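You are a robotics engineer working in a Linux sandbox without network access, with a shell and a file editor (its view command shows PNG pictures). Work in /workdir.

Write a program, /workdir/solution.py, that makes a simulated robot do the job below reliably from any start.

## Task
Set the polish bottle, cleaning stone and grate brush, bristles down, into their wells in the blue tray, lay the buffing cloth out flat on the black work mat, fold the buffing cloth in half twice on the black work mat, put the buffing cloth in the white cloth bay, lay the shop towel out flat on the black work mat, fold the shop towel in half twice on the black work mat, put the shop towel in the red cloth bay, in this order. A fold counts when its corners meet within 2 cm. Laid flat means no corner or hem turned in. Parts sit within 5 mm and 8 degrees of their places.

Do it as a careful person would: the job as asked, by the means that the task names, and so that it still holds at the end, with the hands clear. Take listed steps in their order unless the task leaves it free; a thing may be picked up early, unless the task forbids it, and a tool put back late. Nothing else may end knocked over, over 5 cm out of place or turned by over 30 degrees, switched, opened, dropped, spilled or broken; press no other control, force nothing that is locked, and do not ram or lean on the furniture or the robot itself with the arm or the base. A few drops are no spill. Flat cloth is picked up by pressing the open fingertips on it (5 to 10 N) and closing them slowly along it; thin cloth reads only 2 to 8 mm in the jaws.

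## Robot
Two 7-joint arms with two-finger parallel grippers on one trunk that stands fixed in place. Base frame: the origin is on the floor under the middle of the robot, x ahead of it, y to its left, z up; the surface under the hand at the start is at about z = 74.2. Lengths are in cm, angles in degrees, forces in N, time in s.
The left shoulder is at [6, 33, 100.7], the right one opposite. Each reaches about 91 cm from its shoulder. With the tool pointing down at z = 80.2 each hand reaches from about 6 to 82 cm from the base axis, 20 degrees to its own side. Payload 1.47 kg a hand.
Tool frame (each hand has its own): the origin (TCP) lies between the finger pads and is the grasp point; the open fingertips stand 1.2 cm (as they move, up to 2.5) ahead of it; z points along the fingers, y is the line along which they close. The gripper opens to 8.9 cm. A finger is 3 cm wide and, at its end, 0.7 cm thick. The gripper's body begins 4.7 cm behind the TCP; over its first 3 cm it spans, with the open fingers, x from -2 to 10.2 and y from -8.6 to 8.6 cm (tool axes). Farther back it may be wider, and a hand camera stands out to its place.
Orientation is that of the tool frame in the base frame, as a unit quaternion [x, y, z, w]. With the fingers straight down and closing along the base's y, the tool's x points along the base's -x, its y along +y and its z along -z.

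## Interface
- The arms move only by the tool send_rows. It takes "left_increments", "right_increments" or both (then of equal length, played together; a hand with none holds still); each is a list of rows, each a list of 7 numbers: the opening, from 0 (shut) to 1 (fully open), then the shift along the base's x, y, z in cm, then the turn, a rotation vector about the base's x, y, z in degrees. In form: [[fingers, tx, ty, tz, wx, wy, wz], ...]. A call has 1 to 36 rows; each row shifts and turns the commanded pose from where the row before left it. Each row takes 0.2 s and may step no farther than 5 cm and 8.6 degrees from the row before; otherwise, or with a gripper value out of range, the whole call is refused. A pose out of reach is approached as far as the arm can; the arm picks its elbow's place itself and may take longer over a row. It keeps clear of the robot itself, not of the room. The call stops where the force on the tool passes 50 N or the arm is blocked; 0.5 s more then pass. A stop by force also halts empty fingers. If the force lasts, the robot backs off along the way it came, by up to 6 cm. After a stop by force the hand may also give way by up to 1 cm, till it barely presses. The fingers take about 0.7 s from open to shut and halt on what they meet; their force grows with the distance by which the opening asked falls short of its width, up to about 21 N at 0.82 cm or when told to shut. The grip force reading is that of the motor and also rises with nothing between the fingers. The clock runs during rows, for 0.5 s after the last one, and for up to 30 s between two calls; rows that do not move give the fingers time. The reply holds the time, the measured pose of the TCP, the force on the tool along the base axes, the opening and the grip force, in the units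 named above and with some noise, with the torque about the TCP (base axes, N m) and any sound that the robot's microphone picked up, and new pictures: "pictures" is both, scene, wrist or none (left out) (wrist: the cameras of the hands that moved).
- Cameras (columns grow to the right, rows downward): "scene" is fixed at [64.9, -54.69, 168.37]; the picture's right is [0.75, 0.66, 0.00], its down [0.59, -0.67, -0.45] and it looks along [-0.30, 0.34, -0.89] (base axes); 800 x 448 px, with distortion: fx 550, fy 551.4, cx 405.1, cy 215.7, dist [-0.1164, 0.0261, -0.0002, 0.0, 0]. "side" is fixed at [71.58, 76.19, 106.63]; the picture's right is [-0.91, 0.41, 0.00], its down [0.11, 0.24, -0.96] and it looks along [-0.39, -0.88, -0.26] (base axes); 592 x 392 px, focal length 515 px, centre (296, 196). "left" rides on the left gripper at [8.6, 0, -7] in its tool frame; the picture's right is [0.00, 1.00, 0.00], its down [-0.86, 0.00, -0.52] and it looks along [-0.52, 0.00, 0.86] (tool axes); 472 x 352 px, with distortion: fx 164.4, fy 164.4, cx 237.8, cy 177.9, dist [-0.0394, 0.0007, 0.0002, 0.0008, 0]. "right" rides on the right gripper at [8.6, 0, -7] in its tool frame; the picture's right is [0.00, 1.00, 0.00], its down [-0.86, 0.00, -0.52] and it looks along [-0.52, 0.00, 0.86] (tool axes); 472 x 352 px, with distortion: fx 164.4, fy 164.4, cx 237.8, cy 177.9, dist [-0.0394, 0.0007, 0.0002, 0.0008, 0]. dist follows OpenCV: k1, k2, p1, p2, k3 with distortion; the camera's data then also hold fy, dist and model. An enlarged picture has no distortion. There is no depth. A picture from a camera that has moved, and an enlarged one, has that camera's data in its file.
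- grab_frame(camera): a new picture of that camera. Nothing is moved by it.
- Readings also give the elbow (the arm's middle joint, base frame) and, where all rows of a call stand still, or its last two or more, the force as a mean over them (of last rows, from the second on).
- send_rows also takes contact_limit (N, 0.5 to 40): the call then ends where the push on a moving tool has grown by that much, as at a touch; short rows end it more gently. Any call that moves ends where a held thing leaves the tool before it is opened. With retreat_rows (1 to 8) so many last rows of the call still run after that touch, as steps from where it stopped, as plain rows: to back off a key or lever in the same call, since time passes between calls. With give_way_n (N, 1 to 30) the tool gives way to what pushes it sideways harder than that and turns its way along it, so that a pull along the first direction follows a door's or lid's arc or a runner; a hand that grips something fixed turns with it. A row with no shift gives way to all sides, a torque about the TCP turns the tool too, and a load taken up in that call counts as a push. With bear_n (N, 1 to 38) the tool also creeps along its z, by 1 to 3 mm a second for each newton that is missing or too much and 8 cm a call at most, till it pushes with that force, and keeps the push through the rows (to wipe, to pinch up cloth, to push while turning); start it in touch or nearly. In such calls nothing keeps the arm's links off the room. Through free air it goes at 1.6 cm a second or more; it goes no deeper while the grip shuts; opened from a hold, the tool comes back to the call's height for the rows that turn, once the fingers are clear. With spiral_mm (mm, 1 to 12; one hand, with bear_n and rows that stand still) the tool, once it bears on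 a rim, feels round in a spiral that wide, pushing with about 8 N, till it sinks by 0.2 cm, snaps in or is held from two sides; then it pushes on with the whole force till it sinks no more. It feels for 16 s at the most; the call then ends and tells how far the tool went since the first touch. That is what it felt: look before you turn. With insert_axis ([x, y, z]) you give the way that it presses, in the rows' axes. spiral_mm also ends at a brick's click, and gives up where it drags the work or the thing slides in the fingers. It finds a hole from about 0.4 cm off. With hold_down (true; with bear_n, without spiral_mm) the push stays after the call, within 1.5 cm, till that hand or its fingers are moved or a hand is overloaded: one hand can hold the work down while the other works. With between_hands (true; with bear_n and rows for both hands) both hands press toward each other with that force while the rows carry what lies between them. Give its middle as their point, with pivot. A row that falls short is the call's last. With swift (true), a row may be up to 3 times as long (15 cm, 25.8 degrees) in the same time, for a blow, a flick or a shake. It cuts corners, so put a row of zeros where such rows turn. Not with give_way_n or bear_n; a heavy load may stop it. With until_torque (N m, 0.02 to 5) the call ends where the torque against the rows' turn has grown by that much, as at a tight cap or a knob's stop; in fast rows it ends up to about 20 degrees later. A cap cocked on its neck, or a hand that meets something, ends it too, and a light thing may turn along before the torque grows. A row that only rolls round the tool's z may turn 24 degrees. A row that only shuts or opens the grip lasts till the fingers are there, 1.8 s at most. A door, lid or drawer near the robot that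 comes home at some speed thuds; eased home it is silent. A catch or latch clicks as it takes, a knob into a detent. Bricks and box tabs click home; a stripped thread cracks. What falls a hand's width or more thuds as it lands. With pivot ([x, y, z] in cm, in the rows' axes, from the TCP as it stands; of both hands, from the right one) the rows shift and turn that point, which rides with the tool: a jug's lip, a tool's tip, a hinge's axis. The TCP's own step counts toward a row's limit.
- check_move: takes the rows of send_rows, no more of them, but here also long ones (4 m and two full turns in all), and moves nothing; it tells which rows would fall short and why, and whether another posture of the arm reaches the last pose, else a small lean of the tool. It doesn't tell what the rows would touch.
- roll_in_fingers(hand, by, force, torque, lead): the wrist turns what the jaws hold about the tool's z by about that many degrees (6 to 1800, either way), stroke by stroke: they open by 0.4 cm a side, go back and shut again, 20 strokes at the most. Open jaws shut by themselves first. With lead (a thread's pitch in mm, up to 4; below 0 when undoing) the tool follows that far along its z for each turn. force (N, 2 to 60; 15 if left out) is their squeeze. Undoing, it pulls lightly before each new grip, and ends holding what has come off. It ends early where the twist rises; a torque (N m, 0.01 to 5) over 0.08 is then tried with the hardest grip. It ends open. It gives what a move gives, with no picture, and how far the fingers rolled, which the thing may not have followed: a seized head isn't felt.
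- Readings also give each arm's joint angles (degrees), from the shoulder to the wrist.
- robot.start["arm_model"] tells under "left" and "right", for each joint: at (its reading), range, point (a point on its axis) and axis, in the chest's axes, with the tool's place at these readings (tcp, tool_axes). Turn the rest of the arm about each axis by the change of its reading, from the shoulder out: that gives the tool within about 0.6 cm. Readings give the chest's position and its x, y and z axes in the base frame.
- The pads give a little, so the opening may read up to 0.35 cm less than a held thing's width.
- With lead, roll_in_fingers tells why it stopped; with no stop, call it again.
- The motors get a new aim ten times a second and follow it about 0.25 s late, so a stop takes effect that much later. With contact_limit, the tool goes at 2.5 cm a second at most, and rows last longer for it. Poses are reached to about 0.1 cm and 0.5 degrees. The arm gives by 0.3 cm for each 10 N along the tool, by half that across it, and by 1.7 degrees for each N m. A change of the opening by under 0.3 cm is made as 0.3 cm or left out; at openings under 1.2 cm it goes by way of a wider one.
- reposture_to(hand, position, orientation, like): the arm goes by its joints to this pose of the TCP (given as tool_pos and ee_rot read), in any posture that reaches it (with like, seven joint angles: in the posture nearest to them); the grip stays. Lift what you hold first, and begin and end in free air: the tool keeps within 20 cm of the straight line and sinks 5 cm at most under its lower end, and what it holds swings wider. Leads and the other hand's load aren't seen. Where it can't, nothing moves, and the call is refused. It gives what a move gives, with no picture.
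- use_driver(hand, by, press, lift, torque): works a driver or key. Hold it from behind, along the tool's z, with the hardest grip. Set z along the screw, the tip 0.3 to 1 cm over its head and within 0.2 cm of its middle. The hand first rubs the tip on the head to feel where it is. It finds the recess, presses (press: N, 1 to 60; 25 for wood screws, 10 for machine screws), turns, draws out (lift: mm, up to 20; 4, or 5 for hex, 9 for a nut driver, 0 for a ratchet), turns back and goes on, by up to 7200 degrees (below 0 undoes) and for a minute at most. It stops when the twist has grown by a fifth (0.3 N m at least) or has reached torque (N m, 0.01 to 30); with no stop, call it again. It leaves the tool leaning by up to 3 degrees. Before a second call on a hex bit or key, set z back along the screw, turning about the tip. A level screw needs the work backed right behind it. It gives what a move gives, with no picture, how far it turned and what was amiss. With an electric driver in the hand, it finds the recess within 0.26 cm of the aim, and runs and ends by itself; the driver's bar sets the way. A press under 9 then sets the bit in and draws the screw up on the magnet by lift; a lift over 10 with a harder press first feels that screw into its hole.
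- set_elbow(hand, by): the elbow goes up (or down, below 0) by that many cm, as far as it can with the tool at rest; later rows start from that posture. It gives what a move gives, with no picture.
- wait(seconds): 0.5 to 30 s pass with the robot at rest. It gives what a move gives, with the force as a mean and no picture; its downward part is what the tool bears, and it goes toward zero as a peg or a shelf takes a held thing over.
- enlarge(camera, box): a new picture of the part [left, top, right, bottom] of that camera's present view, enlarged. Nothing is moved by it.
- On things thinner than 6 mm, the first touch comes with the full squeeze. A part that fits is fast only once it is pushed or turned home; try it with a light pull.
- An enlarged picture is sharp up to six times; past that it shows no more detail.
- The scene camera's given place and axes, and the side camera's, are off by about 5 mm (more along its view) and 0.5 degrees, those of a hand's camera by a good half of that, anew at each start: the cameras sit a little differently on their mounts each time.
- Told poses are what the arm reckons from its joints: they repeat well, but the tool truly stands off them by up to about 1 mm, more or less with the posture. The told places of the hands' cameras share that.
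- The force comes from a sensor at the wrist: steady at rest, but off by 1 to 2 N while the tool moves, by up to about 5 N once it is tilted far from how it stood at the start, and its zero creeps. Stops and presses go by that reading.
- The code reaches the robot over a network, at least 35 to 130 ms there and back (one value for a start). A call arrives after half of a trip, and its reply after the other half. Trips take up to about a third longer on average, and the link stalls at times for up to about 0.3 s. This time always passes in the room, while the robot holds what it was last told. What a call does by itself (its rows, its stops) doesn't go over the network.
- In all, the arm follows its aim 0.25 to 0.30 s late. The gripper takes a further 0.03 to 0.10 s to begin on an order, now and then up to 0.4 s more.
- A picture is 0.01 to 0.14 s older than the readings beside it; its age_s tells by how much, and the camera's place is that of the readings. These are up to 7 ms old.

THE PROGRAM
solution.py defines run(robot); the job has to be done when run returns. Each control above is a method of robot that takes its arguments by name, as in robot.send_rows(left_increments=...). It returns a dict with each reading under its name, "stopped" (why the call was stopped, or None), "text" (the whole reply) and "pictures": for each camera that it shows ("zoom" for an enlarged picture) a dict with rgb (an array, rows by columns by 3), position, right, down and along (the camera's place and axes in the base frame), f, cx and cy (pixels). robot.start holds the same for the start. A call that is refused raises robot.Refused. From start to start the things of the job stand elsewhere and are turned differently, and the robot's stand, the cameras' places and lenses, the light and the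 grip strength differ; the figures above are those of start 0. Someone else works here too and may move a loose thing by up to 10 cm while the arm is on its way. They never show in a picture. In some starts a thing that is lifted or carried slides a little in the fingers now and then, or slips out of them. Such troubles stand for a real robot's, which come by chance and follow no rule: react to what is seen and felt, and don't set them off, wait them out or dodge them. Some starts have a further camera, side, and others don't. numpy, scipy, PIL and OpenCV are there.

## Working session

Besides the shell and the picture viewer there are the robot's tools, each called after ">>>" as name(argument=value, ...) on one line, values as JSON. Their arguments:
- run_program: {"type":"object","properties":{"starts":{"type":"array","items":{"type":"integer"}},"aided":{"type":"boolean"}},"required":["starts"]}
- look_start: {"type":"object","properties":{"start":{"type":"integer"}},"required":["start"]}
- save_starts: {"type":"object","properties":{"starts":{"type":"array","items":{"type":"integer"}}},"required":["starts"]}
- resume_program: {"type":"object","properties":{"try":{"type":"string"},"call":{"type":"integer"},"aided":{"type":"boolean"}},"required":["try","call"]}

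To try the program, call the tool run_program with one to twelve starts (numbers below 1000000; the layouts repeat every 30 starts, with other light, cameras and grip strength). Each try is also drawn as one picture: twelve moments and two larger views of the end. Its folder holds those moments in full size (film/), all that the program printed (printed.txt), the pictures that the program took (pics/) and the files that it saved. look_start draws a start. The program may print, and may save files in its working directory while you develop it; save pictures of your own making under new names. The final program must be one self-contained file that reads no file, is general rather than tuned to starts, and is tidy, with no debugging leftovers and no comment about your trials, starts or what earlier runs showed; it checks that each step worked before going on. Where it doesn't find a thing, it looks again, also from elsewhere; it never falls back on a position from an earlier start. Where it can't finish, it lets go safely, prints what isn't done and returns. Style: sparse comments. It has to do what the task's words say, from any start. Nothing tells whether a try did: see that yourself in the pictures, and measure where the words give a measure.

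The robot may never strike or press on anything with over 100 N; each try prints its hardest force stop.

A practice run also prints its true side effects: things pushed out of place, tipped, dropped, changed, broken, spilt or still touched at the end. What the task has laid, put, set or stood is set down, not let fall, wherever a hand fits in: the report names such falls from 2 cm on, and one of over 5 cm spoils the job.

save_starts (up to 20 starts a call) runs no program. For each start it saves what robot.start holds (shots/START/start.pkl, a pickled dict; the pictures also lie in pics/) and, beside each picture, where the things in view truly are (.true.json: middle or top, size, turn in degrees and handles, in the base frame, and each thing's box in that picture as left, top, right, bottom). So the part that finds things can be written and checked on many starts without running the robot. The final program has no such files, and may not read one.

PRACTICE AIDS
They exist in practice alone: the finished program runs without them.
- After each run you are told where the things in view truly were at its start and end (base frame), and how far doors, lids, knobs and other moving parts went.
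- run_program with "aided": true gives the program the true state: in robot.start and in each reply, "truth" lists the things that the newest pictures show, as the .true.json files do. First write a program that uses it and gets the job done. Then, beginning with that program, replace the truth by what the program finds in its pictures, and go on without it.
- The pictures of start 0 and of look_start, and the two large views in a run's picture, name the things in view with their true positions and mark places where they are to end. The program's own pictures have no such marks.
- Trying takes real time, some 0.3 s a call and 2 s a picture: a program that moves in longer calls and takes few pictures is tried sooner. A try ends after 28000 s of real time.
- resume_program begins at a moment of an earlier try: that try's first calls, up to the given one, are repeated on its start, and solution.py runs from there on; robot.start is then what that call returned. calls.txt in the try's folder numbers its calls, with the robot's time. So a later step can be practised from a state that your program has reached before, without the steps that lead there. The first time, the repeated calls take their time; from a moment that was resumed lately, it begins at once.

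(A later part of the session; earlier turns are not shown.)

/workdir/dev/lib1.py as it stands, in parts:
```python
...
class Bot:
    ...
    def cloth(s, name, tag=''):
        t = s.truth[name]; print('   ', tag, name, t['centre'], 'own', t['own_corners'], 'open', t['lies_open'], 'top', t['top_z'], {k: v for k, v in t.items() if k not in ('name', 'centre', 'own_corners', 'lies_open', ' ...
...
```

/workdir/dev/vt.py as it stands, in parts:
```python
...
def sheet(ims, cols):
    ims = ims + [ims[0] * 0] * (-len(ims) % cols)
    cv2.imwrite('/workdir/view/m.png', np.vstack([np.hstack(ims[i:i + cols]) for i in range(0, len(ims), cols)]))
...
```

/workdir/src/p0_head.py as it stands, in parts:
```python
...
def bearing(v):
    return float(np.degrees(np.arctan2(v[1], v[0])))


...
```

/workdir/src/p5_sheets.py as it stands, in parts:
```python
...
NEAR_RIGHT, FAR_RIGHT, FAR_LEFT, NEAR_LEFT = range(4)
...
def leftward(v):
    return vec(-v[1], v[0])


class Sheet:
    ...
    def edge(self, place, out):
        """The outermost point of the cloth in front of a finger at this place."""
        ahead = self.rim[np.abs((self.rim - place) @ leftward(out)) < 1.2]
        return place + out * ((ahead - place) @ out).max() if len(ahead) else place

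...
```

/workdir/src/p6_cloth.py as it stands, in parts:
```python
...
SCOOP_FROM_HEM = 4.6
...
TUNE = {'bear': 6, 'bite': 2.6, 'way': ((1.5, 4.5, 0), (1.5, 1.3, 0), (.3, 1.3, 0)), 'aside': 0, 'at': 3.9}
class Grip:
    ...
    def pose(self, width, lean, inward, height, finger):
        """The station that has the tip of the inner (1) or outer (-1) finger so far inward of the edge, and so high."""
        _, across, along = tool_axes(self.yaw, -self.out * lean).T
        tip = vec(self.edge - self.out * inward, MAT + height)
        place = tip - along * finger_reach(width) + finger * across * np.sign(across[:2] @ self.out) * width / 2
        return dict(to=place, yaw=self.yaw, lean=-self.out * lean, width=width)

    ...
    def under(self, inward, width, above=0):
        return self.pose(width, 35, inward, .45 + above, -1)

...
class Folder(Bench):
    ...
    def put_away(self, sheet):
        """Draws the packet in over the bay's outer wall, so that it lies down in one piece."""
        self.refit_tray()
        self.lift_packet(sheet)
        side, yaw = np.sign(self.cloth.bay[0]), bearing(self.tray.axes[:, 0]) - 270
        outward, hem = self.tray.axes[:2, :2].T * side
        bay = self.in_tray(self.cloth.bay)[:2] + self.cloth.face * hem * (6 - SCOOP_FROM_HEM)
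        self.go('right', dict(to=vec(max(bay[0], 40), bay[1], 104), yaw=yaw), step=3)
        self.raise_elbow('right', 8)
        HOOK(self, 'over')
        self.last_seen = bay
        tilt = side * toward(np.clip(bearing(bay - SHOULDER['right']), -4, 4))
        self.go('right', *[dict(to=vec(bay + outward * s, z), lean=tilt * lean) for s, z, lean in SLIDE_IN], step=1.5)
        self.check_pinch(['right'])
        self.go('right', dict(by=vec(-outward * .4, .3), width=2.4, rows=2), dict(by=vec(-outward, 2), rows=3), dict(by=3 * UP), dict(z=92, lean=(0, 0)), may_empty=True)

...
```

```bash
cd /workdir; for r in 111 104 102; do python3 dev/tb.py $r green fold1,right,left,fold2,P | cut -c1-200; echo; done; python3 dev/tb.py 111 yellow fold1 | cut -c1-200; diff dev/p6_104.py src/p6_cloth.py | grep -c .
```

```text
 0 1:[0.4,0.0,1.5][0.5,0.1,1.6] R0.26 L0.32 !a layer has stayed on the ma! 1:[-0.7,-0.4,0.9][-0.3,-1.1,1.3] R0.99 !the two layers are not both! 1:[-0.4,-1.3,0.9][-0.3,-1.1,1.3] R0.29 L0.19 !a layer ha
 1 1:[-0.4,-0.3,1.1][-0.1,0.2,1.1] R0.23 L0.27 !a layer has stayed on the ma! 1:[-0.2,0.4,1.3][-0.2,-0.4,1.1] R0.23 L0.31 fol(-15,1,7|-9,21,-2|4,-5)3.1
 2 1:[-2.6,0.1,1.6][0.0,-0.1,1.4] R0.2 L0.27 !a layer has stayed on the ma! 1:[-4.3,0.6,1.1][0.2,-0.1,1.3] R0.32 L0.27 fol(-17,-35,21|16,-5,0|4,-4)4.9
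 3
 4 1:[-0.7,0.0,0.0][0.4,-0.1,1.1] R0.24 L0.28 fol(-8,2,6|-1,7,3|-5,-2)1.0
 6 1:[-0.1,-0.1,1.1][0.2,0.0,1.2] R0.2 L0.36 !a layer has stayed on the ma! 1:[-1.0,-0.4,0.8][-0.2,-0.7,1.2] R0.96 !the two layers are not both! 1:[-1.0,-0.7,1.1][-0.3,-0.8,1.2] R0.29 L0.55 fol(13,-11
 9 1:[0.1,0.1,1.2][0.6,0.2,1.1] R0.23 L0.29 fol(-6,-2,6|-2,4,2|-3,-1)0.9
13 1:[-0.1,0.2,1.3][0.7,0.5,1.2] R0.23 L0.26 fol(-1,-8,4|-10,14,-2|5,-9)2.8
14 1:[0.2,0.1,1.3][0.4,0.4,1.2] R0.23 L0.23 fol(-1,3,5|-2,16,-2|10,-10)3.0 !the cloth is not in the fing! fol(2,-5,5|0,11,-2|10,-12)2.6 !the cloth is not in the fing! fol(10,-3,6|4,14,-2|12,-12)2.7
17 1:[0.8,-0.1,0.1][0.6,0.1,1.1] R0.25 L0.83 fol(-1,-6,6|-18,10,-1|5,-9)3.1
18 1:[-0.1,0.1,1.4][-0.2,-0.3,1.2] R0.28 L0.24 fol(-3,3,9|-2,15,-1|9,-11)2.9
25 1:[0.5,0.2,1.4][0.7,0.5,1.2] R0.3 L0.3 fol(-3,-7,6|-3,5,1|-1,-2)1.3

 0 1:[-0.1,0.3,1.2][-0.6,-0.4,1.1] !stopped in row 1 (right hand! 1:[-0.2,0.5,1.3][-0.6,-0.4,1.1] R0.29 L0.26 fol(-1,8,7|3,12,0|6,-6)1.9
 2 1:[-0.4,-0.2,0.8][-0.3,-0.1,1.1] R0.24 L0.88 fol(-2,1,5|-9,18,-2|4,-1)2.4
 3 1:[0.0,0.1,1.4][0.7,0.4,1.2] R0.24 L0.28 fol(-3,0,5|-3,4,2|-5,3)0.6
 4 1:[-0.6,0.3,0.9][0.1,-0.1,1.2] R0.24 L0.28 fol(-3,-12,8|7,-7,0|-3,-2)1.5
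 6
 8 1:[-0.1,0.2,1.3][0.3,0.4,1.2] R0.23 L0.29 fol(-6,12,6|-2,8,-1|3,-4)1.8
 9 1:[-0.7,0.1,0.1][0.4,0.0,1.1] R0.23 L0.31 fol(-8,2,6|-14,20,0|-3,-1)2.4
12 1:[0.0,0.1,1.3][0.5,0.4,1.2] R0.23 L0.32 fol(1,3,5|1,11,1|-5,1)1.2
14 1:[0.0,0.1,1.1][0.6,0.2,1.1] R0.23 L0.92 fol(-1,-5,5|-1,0,2|-7,3)1.0
17 1:[0.2,0.0,0.1][0.4,0.1,1.1] R0.25 L0.29 fol(-8,6,5|-9,5,0|-5,2)1.1
18 !the cloth is not where it wa! !the cloth is not where it wa! !the cloth is not where it wa! !PRINT {cloth.name} is not fo!
25 1:[-0.6,0.5,1.2][0.3,0.2,1.1] R0.3 L0.33 fol(-6,-9,7|2,1,2|-3,3)1.4 !stopped in row 5 (left hand)! fol(-1,-15,8|-1,-1,2|-10,12)2.9

 1
 2
 4 1:[0.5,0.0,0.9][0.2,-0.2,1.1] R0.21 L0.32 !a layer has stayed on the ma! 1:[0.3,0.4,1.4][-0.1,-0.7,1.1] R0.21 L0.32 fol(-99,-109,16|-7,-4,4|3,-5)14.8
 5
 7
 8 1:[-1.1,0.2,0.7][-0.1,0.1,1.2] 1:[3.5,-3.2,0.0][-0.7,-3.1,1.3] 1:[0.6,-1.5,0.3][-0.4,-1.3,1.2] 1:[0.3,-1.3,0.5][-0.5,-1.2,1.3] 1:[0.1,-1.2,0.4][-0.5,-1.1,1.2] R0.23 L0.29 !a layer has stayed on the
11
13
14 1:[-1.0,0.4,-0.3][-0.2,-0.1,1.2] 1:[2.1,-3.3,-0.5][-0.7,-3.1,1.2] 1:[0.3,-1.8,0.2][-0.5,-1.4,1.1] 1:[0.1,-1.6,0.3][-0.5,-1.2,1.2] 1:[0.0,-1.6,0.3][-0.6,-1.2,1.2] !stopped in row 3 (right hand! 1:[0
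15
20
21 1:[-0.5,0.1,1.3][-0.2,0.6,1.1] R0.25 L0.29 fol(7,-3,6|10,4,2|4,1)1.1

 0 1:[-0.4,0.6,1.3][0.6,0.1,1.2]
 1 1:[-0.8,0.4,1.1][0.4,0.3,1.2]
 2 1:[-0.1,0.3,1.2][0.5,-0.1,1.1]
 3
 4 1:[-0.2,0.1,1.2][0.4,-0.3,1.1]
 6 1:[-0.4,0.6,1.3][0.9,-0.1,1.2]
 9 1:[-0.5,0.3,1.2][0.7,-0.2,1.2]
13 1:[-0.4,0.5,1.3][0.6,0.0,1.2]
14 1:[-0.2,0.1,1.2][0.0,-0.5,1.1]
17 1:[-0.2,0.1,1.2][0.5,-0.1,1.2]
18 1:[-2.5,1.5,1.0][0.9,1.1,1.2] 1:[-0.3,0.1,1.2][0.5,0.0,1.2]
25 1:[-0.1,0.3,1.2][0.8,0.1,1.1]
74
```

```bash
cd /workdir; diff dev/p6_104.py src/p6_cloth.py | grep "^[<>]" | cut -c1-170 | grep -v "near_grips\|corner_grip" | head -64; tail -3 runs/104_start0/solution.py | cut -c1-200; grep -n "VARIANTS *=" runs/104_start0/solution.py | cut -c1-300
```

```text
< TUNE = dict(bear=6, bite=1.7)
> TUNE = {'bear': 6, 'bite': 2.6, 'way': ((1.5, 4.5, 0), (1.5, 1.3, 0), (.3, 1.3, 0)), 'aside': 0, 'at': 3.9}
> 
<     def spread(self, sheet):
<         """Lifts the cloth by its far corners till it hangs free, and lays it out trailing."""
<         self.pinch(self.aim(sheet, self.far_grips))
>     def spread(self, sheet, way=1):
>         """Lifts the cloth by its far (1) or near (-1) corners till it hangs free, and lays it out trailing."""
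<         self.move({h: [dict(by=vec(-sheet.outs[1], 3))] for h in HANDS}, step=2)
>         self.move({h: [dict(by=vec(-sheet.outs[2 - way], 3))] for h in HANDS}, step=2)
<         self.carry_hem(half, [(vec(max(middle[0] - 10, 36), middle[1] - 2, 104), angle, 0), (vec(max(spot[0] - 17, 27.5), spot[1], 104), 0, 0)], step=3)
<         self.carry_hem(half, [(vec(spot + (x, 0), z), 0, lean) for x, z, lean in TRAIL], step=2)
>         self.carry_hem(half, [(vec(max(middle[0] - 10 * way, 36), middle[1] - 2, 104), angle, 0),
>                               (vec(np.clip(spot[0] - 17 * way, 27.5, 68), spot[1], 104), 0, 0)], step=3)
>         self.carry_hem(half, [(vec(spot + (x * way, 0), z), 0, lean * way) for x, z, lean in TRAIL], step=2)
<         """One finger slides under the edge, the other closes on it from above."""
<         for depth, width in ((1.5, 4.5), (2.1, 3.5), (1, 4)):
<             stages = np.linspace((depth, width), (depth + .3, 1.3), 9)
<             self.go('right', dict(grip.under(*stages[0]), rows=6), dict(rows=1), *[grip.under(*stage) for stage in stages], dict(rows=1), may_empty=True)
<             self.go('right', dict(grip.under(depth + .3, .4), width=0), may_empty=True)
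>         """One finger raises the crease; the jaws close loosely on it and draw back, so that both halves are taut, before they shut."""
>         way = np.array(TUNE['way'], float)
>         if self.cloth.bite < BITE: way[1:] *= TUNE.get('scale', 1)
>         for again in range(3):
>             stages = [stage for a, b in zip(way, way[1:]) for stage in np.linspace(a, b, int(norm(b - a) / .35) + 2)[1:]]
>             self.go('right', dict(grip.under(*way[0]), rows=6), dict(rows=1), *[grip.under(*stage) for stage in stages], dict(rows=1), may_empty=True)
>             HOOK(self, 'drawn')
>             self.go('right', dict(grip.under(way[-1][0], .4, way[-1][2]), width=0), may_empty=True)
>             way[-1] -= (.3, .15, 0)
<         pin, yaw = sheet.edge(place, -out) + out * 3.9, bearing(out) + 360
>         pin, yaw = sheet.edge(place - leftward(out) * TUNE['aside'], -out) + out * TUNE['at'], bearing(out) + 360
<         self.go('left', dict(by=.6 * UP, rows=2), dict(by=vec(-out, 3)), dict(by=vec(-out * 14, 12), lean=(0, 0)), may_empty=True)
>         self.go('left', dict(by=.6 * UP, rows=2), dict(by=vec(-out, 1.2)), dict(by=vec(-out * 5, 1.5), rows=2), dict(by=vec(-out * 9, 12), lean=(0, 0)), may_empty=True)
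<         off_bottle = sheet.corners[NEAR_RIGHT][1] - self.in_tray(BOTTLE.well)[1]
>         off_bottle = sheet.corners[NEAR_RIGHT][1] - self.in_tray(BOTTLE.well)[1] - (BITE - self.cloth.bite) / 2
<         in_place = on_mat and (square or tries['spread'] > 1 and off_bottle > 8.6)
>         in_place = on_mat and not tries['near hem'] and (square or tries['spread'] > 1 and off_bottle > 8.6)
>             # A hem that lies turned over only falls open when the cloth hangs by the other one.
>             is_short = on_mat and max(sheet.sides[::2]) < CLOTH - .8 or tries['spread'] > 1
>             by_near_hem = tries['spread'] and is_short and not tries['near hem'] and sheet.rim[:, 0].min() > 26
<             tries['iron'], self.flat = 0, None
<             self.spread(sheet)
>             tries['near hem'], tries['iron'], self.flat = by_near_hem, 0, None
>             self.spread(sheet, -1 if by_near_hem else 1)
<                     if tries['settle'] or self.room_in_bay(sheet.rim) < -1.5:
>                     if tries['settle'] or self.room_in_bay(sheet.rim) < -1.5 or not cloth.fan:
    except Exception: print(traceback.format_exc()[-100:]); log(traceback.format_exc())
POSES = [(0, [41.26, -20.97, 106.85, 44.24, 13.6, 103.87]), (1, [38.08, -9.1, 106.17, 37.94, 26.55, 106.96]), (2, [43.04, -17.0, 100.64, 42.26, 19.0, 101.25]), (3, [44.54, -25.47, 107.16, 37.95, 9.41,
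VARIANTS=[dict(bear=10,bite=2.2),dict(bear=10,bite=1.7),dict(bear=6,bite=2.2),dict(bear=10,bite=2.7),dict(bear=10,bite=1.7),dict(bear=6,bite=2.7)]
1590:VARIANTS=[dict(bear=10,bite=2.2),dict(bear=10,bite=1.7),dict(bear=6,bite=2.2),dict(bear=10,bite=2.7),dict(bear=10,bite=1.7),dict(bear=6,bite=2.7)]
```

```bash
cd /workdir; for t in yellow green; do python3 dev/tb.py 104,099 $t closed,fold2,scooped,over,bay | cut -c1-200; echo; done
```

```text
 0 fol(-12,-18,17|-11,3,3|0,-1)2.8 C0.29 sco(-4,-16,18|-9,6,3|1,1)2.7 ove(-20,39,34|-22,23,1|-2,12)5.5 bay(-29,-25,17|-29,4,1|-11,3)4.2
 3 fol(-4,-18,16|4,0,1|3,-1)2.5 C1.0 C0.36 sco(2,-3,16|8,13,-1|2,1)2.4 ove(-6,23,24|-4,7,-2|-8,7)3.4 bay(-8,-24,17|-1,1,1|-5,1)3.0
 6 fol(-92,-151,14|3,-12,4|6,-6)17.7 C0.36 sco(-83,-148,15|12,-4,2|11,1)17.7 ove(-70,27,138|-12,0,8|1,11)15.7 bay(-48,-111,18|-17,-7,2|-2,-7)12.2
 9 fol(-6,-4,13|8,4,10|10,-1)2.1 C0.31 sco(-2,-12,14|7,4,11|9,1)2.1 ove(-20,24,23|-9,17,4|-6,11)3.9 bay(0,-29,29|11,-8,9|10,-5)4.1
10 fol(-9,-12,14|-1,-1,10|5,-4)2.1 C0.29 sco(0,-14,14|0,5,10|3,-1)2.0 ove(-13,17,29|-24,13,0|-15,11)3.6 bay(-16,-29,15|-25,-1,13|-14,3)3.6
12 fol(-10,-13,14|0,-2,11|1,-4)2.2 C0.32 sco(-1,-13,14|0,1,11|0,-1)1.9 ove(-8,38,32|-16,17,3|-6,10)5.0 bay(2,-33,12|-9,-6,10|-2,-3)3.5
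16 fol(-6,-9,13|5,2,9|-1,-3)1.7 C0.29 sco(-5,-14,14|4,1,10|-2,-3)2.0 ove(-15,26,28|-4,21,11|-7,12)4.1 bay(15,-30,11|20,-11,8|19,-6)3.5
17 fol(-3,-4,15|6,1,4|-5,2)1.6 C0.32 sco(-2,-8,15|5,2,6|-6,3)1.7 fol(-34,-41,-22|-13,-9,-22|4,0)5.8 C0.43 sco(-39,-43,-16|-21,-10,-16|1,0)6.0 ove(10,-25,23|-4,-9,6|11,0)3.7 bay(-2,-43,-1|-3,-8,0|11,2)
18 fol(-2,-4,13|0,2,11|-4,-3)1.4 C0.28 sco(0,-6,12|-1,5,10|-4,-1)1.3 ove(-19,29,25|-19,24,2|-12,9)4.3 bay(-25,-19,10|-25,2,8|-15,2)3.3
19 fol(-14,0,13|7,11,4|5,-6)2.5 C1.08 C0.36 sco(1,-3,15|8,10,5|5,-6)1.8 ove(-13,28,29|-6,8,15|-3,7)4.2 bay(-5,-31,14|6,-20,7|7,-17)3.4
25 fol(-12,-16,18|-4,1,2|-3,0)2.7 C0.3 sco(5,-7,17|9,10,-1|-3,1)2.5 ove(-54,83,14|-19,33,-17|-7,35)10.0 bay(-13,-6,-18|6,24,-15|4,15)3.6
26 fol(-3,-4,17|2,2,9|-7,-1)1.8 C0.28 sco(-1,-8,16|1,4,9|-7,0)1.8 ove(-26,23,20|-28,12,-2|-22,3)4.0 bay(-19,-18,11|-20,3,8|-15,6)2.8
 0 fol(1,-10,12|3,0,10|-2,-3)1.6 C0.35 sco(1,-21,13|3,-7,10|-3,-2)2.5 ove(-2,-23,36|-6,-17,21|6,-9)4.3 bay(33,-26,-1|2,-16,0|6,-3)4.2
 2 fol(-4,-1,14|0,12,8|-4,-19)3.2 C0.41 sco(-2,-12,15|0,4,11|-6,-20)2.6 ove(26,-14,11|23,-11,-7|27,-3)3.2 bay(45,-25,-3|24,6,-2|12,2)5.2
 3 fol(-4,-3,13|0,4,5|-6,-2)1.4 C0.36 sco(-6,-9,13|-2,2,5|-7,-2)1.7 ove(3,-25,29|8,-18,10|13,-8)3.8 bay(21,-22,-16|14,-7,-1|8,-5)3.4
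 4 fol(-3,1,14|4,8,10|-4,-3)1.6 C0.24 sco(-2,-6,15|2,9,11|-6,-2)1.6 ove(28,-37,10|22,-30,-10|13,-16)4.7 bay(22,-7,-21|20,16,-21|6,10)3.3
 6
 8 fol(-3,-10,12|4,4,4|-1,-6)1.8 C0.36 sco(-5,-16,13|3,0,7|-1,-6)2.1 ove(9,-24,29|0,-14,13|4,-11)3.9 bay(18,-21,0|7,-7,0|4,-7)2.8
 9 fol(4,-3,13|4,10,4|-4,-6)1.8 C0.36 sco(6,-11,14|3,8,4|-4,-6)2.2 ove(7,-32,30|11,-19,9|4,-11)4.4 bay(29,-35,-8|25,-7,-3|12,-8)4.6
12 fol(1,-4,14|4,6,4|-3,0)1.5 C0.32 sco(-1,-11,14|2,4,6|-3,1)1.8 ove(3,-22,25|10,-15,6|5,-10)3.3 bay(33,-39,-1|15,-3,0|3,-1)5.1
14 fol(-5,-4,16|3,5,8|-3,-2)1.7 C0.23 sco(-3,-12,14|2,6,9|-4,-1)1.9 ove(30,-27,15|27,-16,-8|20,-8)4.3 bay(38,-8,-9|26,10,-8|9,10)4.0
17 fol(7,-11,16|4,3,7|4,-8)2.1 C0.36 sco(4,-20,16|3,-3,8|3,-7)2.6 ove(12,-29,28|9,-15,12|1,-14)4.2 bay(48,-26,-7|16,-8,-7|3,-9)5.5
18 fol(3,-8,15|7,5,10|-1,-4)1.7 C0.28 sco(5,-17,14|7,4,11|-2,-3)2.3 ove(-9,-28,29|-14,-20,9|-4,-16)4.1 bay(4,-25,-1|-9,-8,-1|-4,-4)2.5
25 fol(-4,-5,13|6,-2,8|2,1)1.4 C0.33 sco(-4,-12,14|2,0,9|1,3)2.0 ove(18,-24,24|14,-13,7|8,-6)3.8 bay(23,-17,0|21,0,0|4,2)2.9

 0 fol(-12,-2,4|-10,22,-2|11,-12)4.2 C0.38 sco(-11,-2,5|-11,25,-2|10,-8)4.1 ove(-9,36,21|-5,25,-15|13,33)4.3 bay(-11,-19,8|-8,16,0|13,-15)3.9
 3
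 6 fol(-14,3,4|-11,16,0|3,-12)3.4 C0.4 sco(-12,-6,5|-11,11,0|1,-10)2.7 ove(-13,49,24|-14,37,3|8,36)5.6 bay(-15,-22,5|-17,-4,2|3,-14)2.7
 9 fol(-3,15,8|3,4,6|7,-9)2.7 C1.04 C1.04 C0.83 sco(4,1,12|7,-10,9|10,-18)2.3 ove(36,20,29|24,4,0|0,4)5.0 bay(46,-33,0|35,0,1|12,-17)5.7
10
12 fol(14,11,1|-23,-3,18|16,-32)5.1 C0.52 sco(72,-24,-2|28,25,-2|39,-39)7.6 ove(63,-5,35|43,12,-3|40,-14)7.2 bay(53,-25,0|46,13,0|51,-50)7.2
16 fol(0,0,4|-10,20,0|8,-7)3.3 C0.47 sco(10,-19,8|-7,8,0|8,-6)3.3 ove(14,30,30|1,19,6|-1,20)4.5 bay(25,-29,10|19,-6,0|22,-12)4.0
17
18 fol(-4,-7,5|-4,21,0|12,-13)3.8 C0.38 sco(35,-13,-1|23,25,0|22,-11)4.0 ove(11,36,29|16,1,-6|10,7)5.0 bay(8,-29,21|10,4,27|7,-15)3.7
19 fol(-4,-10,5|-2,18,0|13,-11)3.4 C0.41 sco(46,-19,2|48,17,0|33,-7)5.1 ove(44,40,34|34,13,-11|34,10)6.8 bay(54,-31,3|19,12,4|16,-13)6.2
25 fol(-10,-11,7|11,-3,1|6,0)2.3 C0.44 sco(79,-53,-2|70,-25,-1|19,1)9.5 ove(40,15,40|18,19,16|20,6)5.9 bay(66,-44,17|31,-9,0|21,-2)8.1
26 fol(-9,-3,6|-9,21,-2|10,-12)4.0 C0.38 sco(-7,-6,7|-9,21,-2|9,-10)3.8 ove(-12,31,27|-11,27,-5|9,7)4.3 bay(-5,-23,8|-6,8,0|17,-21)3.8
 0 fol(-1,8,7|3,12,0|6,-6)1.9 C0.64 sco(-1,0,6|2,11,1|5,-4)1.6 ove(-6,31,22|-7,14,6|8,19)3.8 bay(-9,-17,8|-9,-2,3|3,-9)2.1
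 2 fol(-2,1,5|-9,18,-2|4,-1)2.4 C0.41 sco(0,-13,8|-7,10,0|2,0)2.5 ove(-4,31,22|-10,34,-3|6,15)3.8 bay(-12,-18,5|-14,7,0|-3,2)2.6
 3 fol(-3,0,5|-3,4,2|-5,3)0.6 C0.44 sco(7,-22,8|3,-12,4|-6,4)2.9 ove(11,32,31|3,18,21|-5,18)4.6 bay(-1,-24,9|-1,-16,0|-9,2)2.8
 4 fol(-3,-12,8|7,-7,0|-3,-2)1.5 C0.73 C0.38 sco(0,-18,8|8,-12,1|-4,-1)2.0 ove(-7,13,37|2,3,27|-21,7)4.0 bay(3,-34,10|10,-25,0|-14,-1)3.7
 6
 8 fol(-6,12,6|-2,8,-1|3,-4)1.8 C0.36 sco(-2,-5,15|-7,13,-2|2,-4)2.5 ove(3,25,23|-2,24,-9|11,11)3.4 bay(5,-20,7|-8,12,0|11,-14)3.5
 9 fol(-8,2,6|-14,20,0|-3,-1)2.4 C0.36 sco(-5,-10,6|-12,12,4|-4,0)2.3 ove(-11,21,24|-15,15,-2|1,13)3.4 bay(-4,-25,7|-10,1,11|5,-4)2.7
12 fol(1,3,5|1,11,1|-5,1)1.2 C0.49 sco(2,-8,7|1,7,2|-5,1)1.6 ove(-1,31,23|-11,22,3|-10,20)3.9 bay(-8,-17,8|-14,1,4|-11,0)2.0
14 fol(-1,-5,5|-1,0,2|-7,3)1.0 C0.73 C0.76 C0.43 sco(1,-22,9|-2,-12,4|-8,2)2.6 ove(-3,21,31|-3,9,20|-22,19)3.8 bay(3,-30,9|3,-19,0|-18,1)3.8
17 fol(-8,6,5|-9,5,0|-5,2)1.1 C0.36 sco(-2,-6,11|-12,7,-1|-6,2)2.0 ove(-24,25,10|-36,7,-20|-28,22)4.2 bay(-23,-6,5|-46,25,0|-15,0)5.2
18
25 fol(-6,-9,7|2,1,2|-3,3)1.4 C0.44 fol(-1,-15,8|-1,-1,2|-10,12)2.9 C0.44 sco(-2,-17,8|0,-4,2|-10,11)2.9 ove(-7,25,31|0,13,20|-16,22)4.0 bay(-10,-26,10|-2,-15,0|-17,6)3.3
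```

```bash
cd /workdir; grep -l "scoop" dev/*.py | tr '\n' ' '; echo; grep -n "outs\[1\]\|outs\[3\]\|outs\[2\]" dev/[xyza]*.py dev/e2*.py | cut -c1-220 | head -20; ls -t dev/*.py | head -60 | tr '\n' ' '
```

```text
dev/ch.py dev/p6_092.py dev/p6_096.py dev/p6_097.py dev/p6_098.py dev/p6_099.py dev/p6_101.py dev/p6_103.py dev/p6_104.py dev/r7.py dev/r8.py dev/y7.py 
dev/x3.py:2:    cloth = CLOTHS[0]; sheet = b.inspect(cloth); X = true(cloth)[3] + (-1, -6, 1); out = sheet.outs[1]
dev/x5.py:3:    out = sheet.outs[1]
dev/x5.py:8:    out = sheet.outs[3]
dev/x7.py:11:    b.spread(cloth, sheet); sheet = b.inspect(cloth); state(b); peek(b, X, 14); out = sheet.outs[1]
dev/x8.py:4:    b.move({h: [dict(by=vec(-sheet.outs[1] * 1.5, 3))] for h in HANDS}, step=2)
dev/x8.py:11:    out = sheet.outs[1]
dev/y3.py:6:    diag = unit(sheet.outs[0] + sheet.outs[1]); twist = 0 if FLIPPED else -20
dev/cu3.py dev/lb.py dev/r8.py dev/crop.py dev/p2_104.py dev/p4_104.py dev/p6_104.py dev/ch.py dev/mock.py dev/p5_103.py dev/p6_103.py dev/sp.py dev/by.py dev/ol.py dev/cm.py dev/a3.py dev/p6_101.py dev/a2.py dev/a1.py dev/states.py dev/p6_099.py dev/thing.py dev/p6_098.py dev/c0.py dev/le2.py dev/le.py dev/cu2.py dev/cu.py dev/wv2.py dev/tb.py dev/r7.py dev/p5_097.py dev/p6_097.py dev/wv.py dev/cr.py dev/cl.py dev/r6.py dev/p6_096.py dev/r5.py dev/p6_092.py dev/rf.py dev/z4.py dev/z3.py dev/r4.py dev/z2.py dev/z1.py dev/y9.py dev/dbg.py dev/y8.py dev/y7.py dev/y6.py dev/y5.py dev/y4.py dev/y3.py dev/y2.py dev/y1.py dev/x4.py dev/r3.py dev/tw.py dev/p6_hang.py 
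```

```bash
cd /workdir; for f in y3 y4 y5 y6 y7 y8 y9; do echo "== $f"; cut -c1-200 dev/$f.py | head -14; done 2>/dev/null | head -110
```

```text
== y3
BITES[4] = 4.2
def body(b, cloth, flat, FLIPPED=False):
    sheet = b.inspect(cloth); rel(b, cloth, 'fold2')
    self = b; P = vec(sheet.centre, 75.5)
    self.park('left')
    diag = unit(sheet.outs[0] + sheet.outs[1]); twist = 0 if FLIPPED else -20
    out = toward(bearing(diag) + twist); yaw = bearing(out) + (-90 if FLIPPED else 90)
    self.pinch(self.aim(cloth, sheet, lambda s: {'right': Grip(s.edge(s.corners[1] - diag * 2.5, out), out, yaw, 4)}))
    rel(b, cloth, 'pinched'); peek(b, P, 11)
    self.go('right', *[dict(by=vec(-diag * back, up), lean=(0, 0)) for back, up in ((1.5, 5), (4, 5.5), (6, 4.5), (3.5, 3), (0, 4))], step=2); rel(b, cloth, 'lift')
    peek(b, b.place('right') - 10 * UP, 18)
    bay, outward = self.in_tray(cloth.bay)[:2], self.tray.axes[:2, :2] @ unit(vec(np.sign(cloth.bay[0]), -1))
    self.last_seen = bay
    self.go('right', dict(z=107), dict(to=vec(max(bay[0], 40), bay[1] - 2, 107), yaw=bearing(self.tray.axes[:, 0]) - 225 + twist), step=3); rel(b, cloth, 'over')
== y4
def body(b, cloth, flat, FROM_HEM=3.2):
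    sheet = b.inspect(cloth); rel(b, cloth, 'fold2'); log('SHEET', short(sheet))
    self = b; P = vec(sheet.centre, 75.5)
    self.park('left')
    out = sheet.outs[0]; far = leftward(out); aside = FROM_HEM - 7
    place = sheet.corners[NEAR_LEFT] + far * FROM_HEM + out * 13
    self.pinch(self.aim(cloth, sheet, lambda s: {'right': Grip(s.edge(place, out), out, bearing(out) - 90 * np.sign(cloth.bay[0]), 4)}))
    rel(b, cloth, 'pinched'); peek(b, P, 11)
    self.go('right', *[dict(by=vec(-out * back, up), lean=(0, 0)) for back, up in ((1.5, 4.5), (3.5, 4), (4, 2.5), (1, 4))], step=2); rel(b, cloth, 'lift')
    peek(b, b.place('right') - 8 * UP, 14)
    bay, outward = self.in_tray(cloth.bay)[:2], self.tray.axes[:2, 0] * np.sign(cloth.bay[0])
    self.last_seen = bay; bay = bay + leftward(-outward) * aside
    self.go('right', dict(z=103), dict(to=vec(max(bay[0], 40), bay[1] + 4, 103), yaw=bearing(self.tray.axes[:, 0]) - 270), step=3); rel(b, cloth, 'over')
    for s, z, lean in SLIDE_IN:
== y5
def crease(b, sheet, side, yaw, hand='right', marks=(.5, .15, .85), thick=.3):
    out = sheet.outs[side]; touch = MAT + finger_reach(0)
    edges = [sheet.edge(sheet.corners[side] + leftward(out) * m * sheet.sides[side], out) for m in marks]
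    b.fly({hand: (vec(edges[0] - out * 2.5, 84), yaw)}, 84); b.go(hand, dict(width=0, rows=4))
    for e in edges:
        b.go(hand, dict(to=vec(e - out * 2.6, touch + 3.2)), dict(to=vec(e - out * 2.4, touch + 1.2), rows=3), dict(to=vec(e - out * 1.4, touch + thick + .4), rows=3), dict(to=vec(e - out * .3, touch 
        b.go(hand, dict(rows=3), bear_n=8); log('TAG crease', b.place(hand)[2] - touch)
        b.go(hand, dict(by=3 * UP, rows=3), may_empty=True)
def body(b, cloth, flat, FROM_HEM=6):
    sheet = b.inspect(cloth); rel(b, cloth, 'fold2'); log('SHEET', short(sheet))
    self = b; P = vec(sheet.centre, 75.5)
    self.park('left')
    crease(b, sheet, 0, 0, marks=(.45, .2, .68, .9)); rel(b, cloth, 'creased'); b.go('right', dict(z=90)); peek(b, P, 11)
    sheet = b.inspect(cloth); log('SHEET', short(sheet)); self.park('left')
== y6
def body(b, cloth, flat):
    sheet = b.inspect(cloth); rel(b, cloth, 'fold2')
    self = b; P = vec(sheet.centre, 75.5)
    self.park('left')
    out = sheet.outs[0]; far = leftward(out); aside = FROM_HEM - 7
    place = sheet.corners[NEAR_LEFT] + far * FROM_HEM + out * 13
    self.pinch(self.aim(cloth, sheet, lambda s: {'right': Grip(s.edge(place, out), out, bearing(out) - 90 * np.sign(cloth.bay[0]), 4, DRAW)}))
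    rel(b, cloth, 'pinched'); zoom(b, 'right', (150, 90, 322, 220))
    self.go('right', *[dict(by=vec(-out * back, up), lean=(0, 0)) for back, up in ((1.5, 4.5), (3.5, 4), (4, 2.5), (1, 4))], step=2); rel(b, cloth, 'lift')
    peek(b, b.place('right') - 8 * UP, 14)
    bay, outward = self.in_tray(cloth.bay)[:2], self.tray.axes[:2, 0] * np.sign(cloth.bay[0])
    self.last_seen = bay; bay = bay + leftward(-outward) * aside
    self.go('right', dict(z=103), dict(to=vec(max(bay[0], 40), bay[1] + 4, 103), yaw=bearing(self.tray.axes[:, 0]) - 270), step=3); rel(b, cloth, 'over')
    self.go('right', *[dict(to=vec(bay + outward * s, z), lean=outward * lean) for s, z, lean in SLIDE_IN], step=1.5)
== y7
def scoop_station(edge, out, yaw, inward, width, lean=35, above=0):
    _, across, along = tool_axes(yaw, -out * lean).T
    pad = vec(edge - out * inward, MAT + .7 * np.sin(np.radians(lean)) + .05 + above)
    return dict(to=pad - along * finger_reach(width) - across * np.sign(across[:2] @ out) * width / 2, yaw=yaw, lean=-out * lean, width=width)
def body(b, cloth, flat):
    sheet = b.inspect(cloth); rel(b, cloth, 'fold2')
    self = b; P = vec(sheet.centre, 75.5)
    self.park('left')
    out = sheet.outs[0]; far = leftward(out); aside = FROM_HEM - 7
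    place = sheet.corners[NEAR_LEFT] + far * FROM_HEM + out * 13
    g = self.aim(cloth, sheet, lambda s: {'right': Grip(s.edge(place, out), out, bearing(out) - 90 * np.sign(cloth.bay[0]), 4)})['right']
    S = lambda *a, **k: scoop_station(g.edge, g.out, g.yaw, *a, lean=LEAN, **k)
    b.go('right', S(-1, 4.5, above=5), S(-.8, 4.5, above=.6), dict(S(-.6, 4.5), rows=3), dict(S(IN, 4.5), rows=6), dict(rows=1)); zoom(b, 'right', (150, 90, 322, 220)); rel(b, cloth, 'under')
    b.go('right', *[S(IN + .3 * k / 8, w) for k, w in enumerate(np.linspace(4.5, 1.3, 9))], dict(rows=1)); zoom(b, 'right', (150, 90, 322, 220))
== y8
def body(b, cloth, flat):
    WATCH[0] = cloth.name; tr(b); tag(b, cloth, 'fold1'); c = true(cloth); self = b
    sheet = b.inspect(cloth); b.park('left')
    start = flat.corners[NEAR_RIGHT]; out, far = sheet.outs[0], leftward(sheet.outs[0])
    b.fly({'right': (vec(c[1][0] + 4, c[1][1] + 2, 78.5), 0)}, 86); zoom(b, 'right', (90, 60, 290, 200))
    b.fly({'right': (vec(c[1][0] + 1.5, c[1][1] + 2, 80), -90)}, 84) if 0 else None
    self.fly({'right': (vec(start + far * END_INSET - out, 86), bearing(far))}, 86)
    BITES[2] = BITE
    grips = self.aim(cloth, sheet, lambda s: {'right': Grip(s.edge(start + far * END_INSET, out), out, bearing(far), 2)})
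    self.move({h: [g.station(g.widths[0], above) for above in (4, .8)] for h, g in grips.items()})
    self.move({h: [dict(g.station(g.widths[0], .25), rows=2), dict(rows=1)] for h, g in grips.items()})
    S = grips['right'].sweep()
    for part in (S[:1], S[1:4], S[4:6], S[6:8], S[8:]):
        self.move({'right': part}, bear_n=6); zoom(b, 'right', (170, 130, 302, 230)); rel(b, cloth, 'sweep')
== y9
def HOOK(b, what):
    zoom(b, 'right', (150, 90, 322, 220)); rel(b, CL[0], what + ' lop %.2f' % b.opening('left'))
CL = [0]
def body(b, cloth, flat):
    CL[0] = cloth
    sheet = b.inspect(cloth); tag(b, cloth, 'fold1')
    b.second_fold(cloth, sheet, flat); sheet = b.inspect(cloth); rel(b, cloth, 'fold2'); state(b)
    c = true(cloth)[0]; b.park('left'); b.fly({'right': (vec(sheet.centre, 90), -180)}); zoom(b, 'right', (120, 60, 352, 232))
```

```bash
cd /workdir; cp src/p6_cloth.py dev/p6_111.py; python3 - <<'F'
s = open('src/p6_cloth.py').read()
def rep(a, b):
    global s
    assert s.count(a) == 1, a
    s = s.replace(a, b)
rep("""        out = sheet.outs[0]
        place = sheet.corners[NEAR_LEFT] + leftward(out) * SCOOP_FROM_HEM + out * 13
""", """        out = sheet.outs[TUNE['side']]
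        place = sheet.corners[NEAR_LEFT] + leftward(out) * TUNE['from'] * (1 - 2 * TUNE['side']) + out * 13
""")
rep("        pin, yaw = sheet.edge(place - leftward(out) * TUNE['aside'], -out) + out * TUNE['at'], bearing(out) + 360\n",
    "        pin, yaw = sheet.edge(place - leftward(out) * TUNE['aside'], -out) + out * TUNE['at'], bearing(out) + 360 - 180 * TUNE['side'] * TUNE.get('flip', 1)\n")
rep("self.cloth.face * hem * (6 - SCOOP_FROM_HEM)", "self.cloth.face * hem * (6.5 - TUNE['from']) * (1 - 2 * TUNE['side'])")
rep("TUNE = {'bear': 6,", "TUNE = {'side': 0, 'from': 4.6, 'lean': 35, 'bear': 6,")
rep("self.pose(width, 35, inward, .45 + above, -1)", "self.pose(width, TUNE['lean'], inward, .05 + .7 * np.sin(np.radians(TUNE['lean'])) + above, -1)")
open('src/p6_cloth.py', 'w').write(s)
F
grep -n "self.press({'left'" -B3 -A3 src/p6_cloth.py | cut -c1-200; grep -n "RESULT\|#" runs/107_start18/log.txt | cut -c1-170 | sed -n 1,60p
```

```text
351-        self.go('right', grip.under(-1, 4.5, 5), grip.under(-.8, 4.5, .6), dict(grip.under(-.6, 4.5), rows=3))
352-        pin, yaw = sheet.edge(place - leftward(out) * TUNE['aside'], -out) + out * TUNE['at'], bearing(out) + 360 - 180 * TUNE['side'] * TUNE.get('flip', 1)
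353-        self.fly({'left': (vec(pin - out * 5, 86), yaw)}, 88)
354:        self.press({'left': ([(pin, 1.2), (pin, .3)], yaw)}, None, 4, out * 12, hold_down=True)
355-        self.go('left', dict(rows=3), bear_n=12, hold_down=True, may_empty=True)
356-        self.scoop(grip)
357-        self.go('left', dict(by=.6 * UP, rows=2), dict(by=vec(-out, 1.2)), dict(by=vec(-out * 5, 1.5), rows=2), dict(by=vec(-out * 9, 12), lean=(0, 0)), may_empty=True)
4:RESULT variant {'bear': 6, 'bite': 2.6, 'way': ((1.5, 4.5, 0), (1.5, 2.4, 0), (0.7, 1.7, 0.4), (0.3, 1.25, 0.6)), 'aside': 1.5, 'at': 3.3}
6:   #1 t309.6 send  l [42.35 20.16 94.05] F[-0.5, 0.1, -0.4] op 0.0 gf 22.5 ey 30 j7 102 J[-11, -16, 28, 136, 9] r [42.42 -3.85 94.  ] F[0.3, 0.3, 0.1] op 0.0 gf 23.0 ey
7:   #2 look left
9:   #3 look right
11:RESULT yellow fold2 #3 c0 [35.8,15.1,74.3] rel [[0.2,-0.4,1.3],[0.0,0.2,1.1],[0.4,-0.3,0.2]] max 1.4 xy 0.6
12:RESULT   seen area 184 sides [14.9 13.9 14.2 13.5] gaps [0.5 0.8 1.3 0.4] corners [[34.5,1.8],[49.3,0.9],[50.1,14.8],[35.9,15.2]]
14:   #4 t312.6 send  l [42.04 38.01 97.99] F[-0.3, 0.1, 0.1] op 0.0 gf 22.5 ey 33 j7 -7 J[-6, -21, -2, 136, 0] 
17:   #5 t314.4 send  r [ 54.51 -26.15  95.96] F[0.5, 0.3, -0.2] op 0.0 gf 22.1 ey -31 j7 -84 J[32, 5, -25, 113, 2] 
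18:   #6 look right
19:   #7 t317.5 send  r [ 54.58 -21.03  94.08] F[0.1, 0.1, -0.2] op 0.0 gf 23.1 ey -29 j7 11 J[38, 8, -25, 113, 4] 
20:   #8 look right
28:   #9 t320.0 send  r [39.5   2.7  85.98] F[1.2, -0.7, -0.2] op 0.0 gf 22.8 ey -24 j7 49 J[60, 12, -14, 121, 3] 
29:   #10 look right
31:   #11 t322.5 send  r [39.36  1.61 77.88] F[0.4, 0.1, 0.3] op 4.51 gf 0.2 ey -24 j7 -36 J[44, 16, -1, 136, 89] 
32:   #12 t325.5 send  l [39.07 16.27 85.98] F[-0.4, 0.1, 0.1] op 0.0 gf 22.8 ey 30 j7 105 J[-8, -11, 35, 146, 9] 
33:   #13 t327.2 send  l [38.67 11.85 77.61] F[-0.6, 0.3, -0.1] op 0.0 gf 23.3 ey 31 j7 97 J[-4, 6, 34, 150, 20] 
34:   #14 t328.2 send {'bear_n': 3, 'hold_down': True} l [38.68 11.87 77.37] F[-0.6, 0.1, 0.1] op 0.0 gf 22.5 ey 31 j7 97 J[-4, 7, 34, 150, 20] 
35:   #15 t329.4 send {'bear_n': 12, 'hold_down': True} l [38.85 11.7  77.09] F[-3.2, 1.7, 12.0] op 0.0 gf 22.2 ey 31 j7 98 J[-3, 8, 33, 149, 19] 
37:   #16 t334.2 send  r [39.43  1.05 77.62] F[0.4, 0.4, 0.2] op 1.15 gf 0.0 ey -24 j7 -36 J[43, 16, -1, 136, 89] 
39:   #17 look right
41:RESULT yellow drawn #17 c0 [35.8,15.1,74.3] rel [[0.3,-0.7,1.2],[0.1,0.0,1.0],[0.4,-0.3,0.1]] max 1.4 xy 0.8 [0.4 0.4 0.2]
42:   #18 t335.6 send  r [39.42  0.74 77.44] F[0.1, 1.7, 0.2] op 0.32 gf 5.5 ey -24 j7 -37 J[43, 16, -1, 137, 89] 
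43:   #19 t336.4 send  r [39.42  0.73 77.44] F[0.0, 1.6, -0.1] op 0.32 gf 6.1 ey -24 j7 -37 J[43, 16, -1, 137, 89] 
44:   #20 t337.7 send  r [39.4   0.66 77.42] F[0.0, 0.1, 0.2] op 0.63 gf 0.1 ey -24 j7 -38 J[43, 16, -1, 137, 89] 
45:   #21 t338.7 send  r [39.4   0.72 77.48] F[0.3, 1.7, 1.2] op 0.24 gf 26.2 ey -24 j7 -38 J[43, 16, -1, 137, 89] 
47:   #22 look right
49:RESULT yellow closed #22 c0 [35.8,15.1,74.3] rel [[0.4,-0.6,1.2],[0.1,-0.1,1.0],[0.4,-0.4,0.1]] max 1.4 xy 0.7 [0.3 1.7 1.2]
50:RESULT   hook closed op 0.24 0.0 gf 26.2
51:   #23 t341.3 send  l [39.82 26.65 91.9 ] F[-0.2, -0.1, -0.2] op 0.0 gf 23.0 ey 29 j7 86 J[-15, -23, 24, 146, 12] 
53:   #24 look right
55:RESULT yellow scooped #24 c0 [35.8,15.1,74.3] rel [[0.2,-0.7,1.4],[0.1,-0.1,1.2],[0.4,-0.3,0.3]] max 1.6 xy 0.7
56:   #25 t344.2 send  l [41.99 37.97 97.91] F[-0.6, -0.2, -0.1] op 0.0 gf 22.4 ey 32 j7 -8 J[-8, -21, 0, 136, 0] 
57:   #26 t348.4 send  r [ 40.15  10.6  104.01] F[0.0, 0.1, -0.3] op 0.21 gf 25.3 ey -22 j7 54 J[64, 15, -14, 86, 4] 
58:   #27 t349.2 send  r [ 40.16  10.6  104.01] F[0.3, 0.1, -0.3] op 0.21 gf 25.3 ey -22 j7 54 J[64, 15, -14, 86, 4] 
59:   #28 t352.8 send  r [ 41.47 -33.94 104.04] F[0.3, 0.2, -0.1] op 0.21 gf 25.2 ey -42 j7 104 J[39, -30, -33, 128, -16] 
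60:   #29 t354.2 repo {'hand': 'right', 'position': [41.47, -33.94, 104.04], 'orientation': [0.707, -0.707, -0.001, 0.0], 'like': [-1.5180555279877765, -24.93659095141157
62:   #30 look right
64:RESULT yellow over #30 c0 [39.8,-28.7,88.5] rel [[2.5,-0.7,0.7],[2.1,0.1,0.1],[1.2,-0.2,-0.1]] max 2.7 xy 2.6
65:   #31 look scene
67:   #32 zoom scene
69:   #33 t360.8 send  r [ 47.71 -33.89  77.83] F[-1.7, 0.0, 1.7] op 0.24 gf 26.2 ey -32 j7 85 J[7, 30, -9, 109, 4] 
70:   #34 t363.4 send  r [ 49.09 -33.84  91.97] F[0.2, -0.3, -0.2] op 2.42 gf 0.1 ey -33 j7 89 J[9, -4, -10, 130, -1] 
72:   #35 t364.7 send  r [ 41.5  -27.91  94.02] F[0.4, 0.3, 0.3] op 2.42 gf 0.0 ey -34 j7 99 J[12, -20, -4, 141, -2] 
73:   #36 look right
76:RESULT yellow bay #36 c0 [34.7,-26.8,74.5] rel [[-0.5,-2.4,0.0],[-0.9,-1.5,0.0],[-0.6,-0.8,0.0]] max 2.5 xy 2.5
77:RESULT   seen area 199 sides [14.2 14.2 15.  15.6] gaps [1.  0.5 0.9 1.1] corners [[31.3,-42.2],[45.5,-43.3],[48.4,-29.4],[33.6,-26.8]]
79:   #37 t366.7 send  r [ 34.29 -19.48  91.99] F[0.5, 0.0, -0.1] op 2.42 gf 0.1 ey -36 j7 114 J[20, -28, 5, 151, 3] 
80:   #38 look right
81:   #39 zoom right
83:   #40 zoom scene
```

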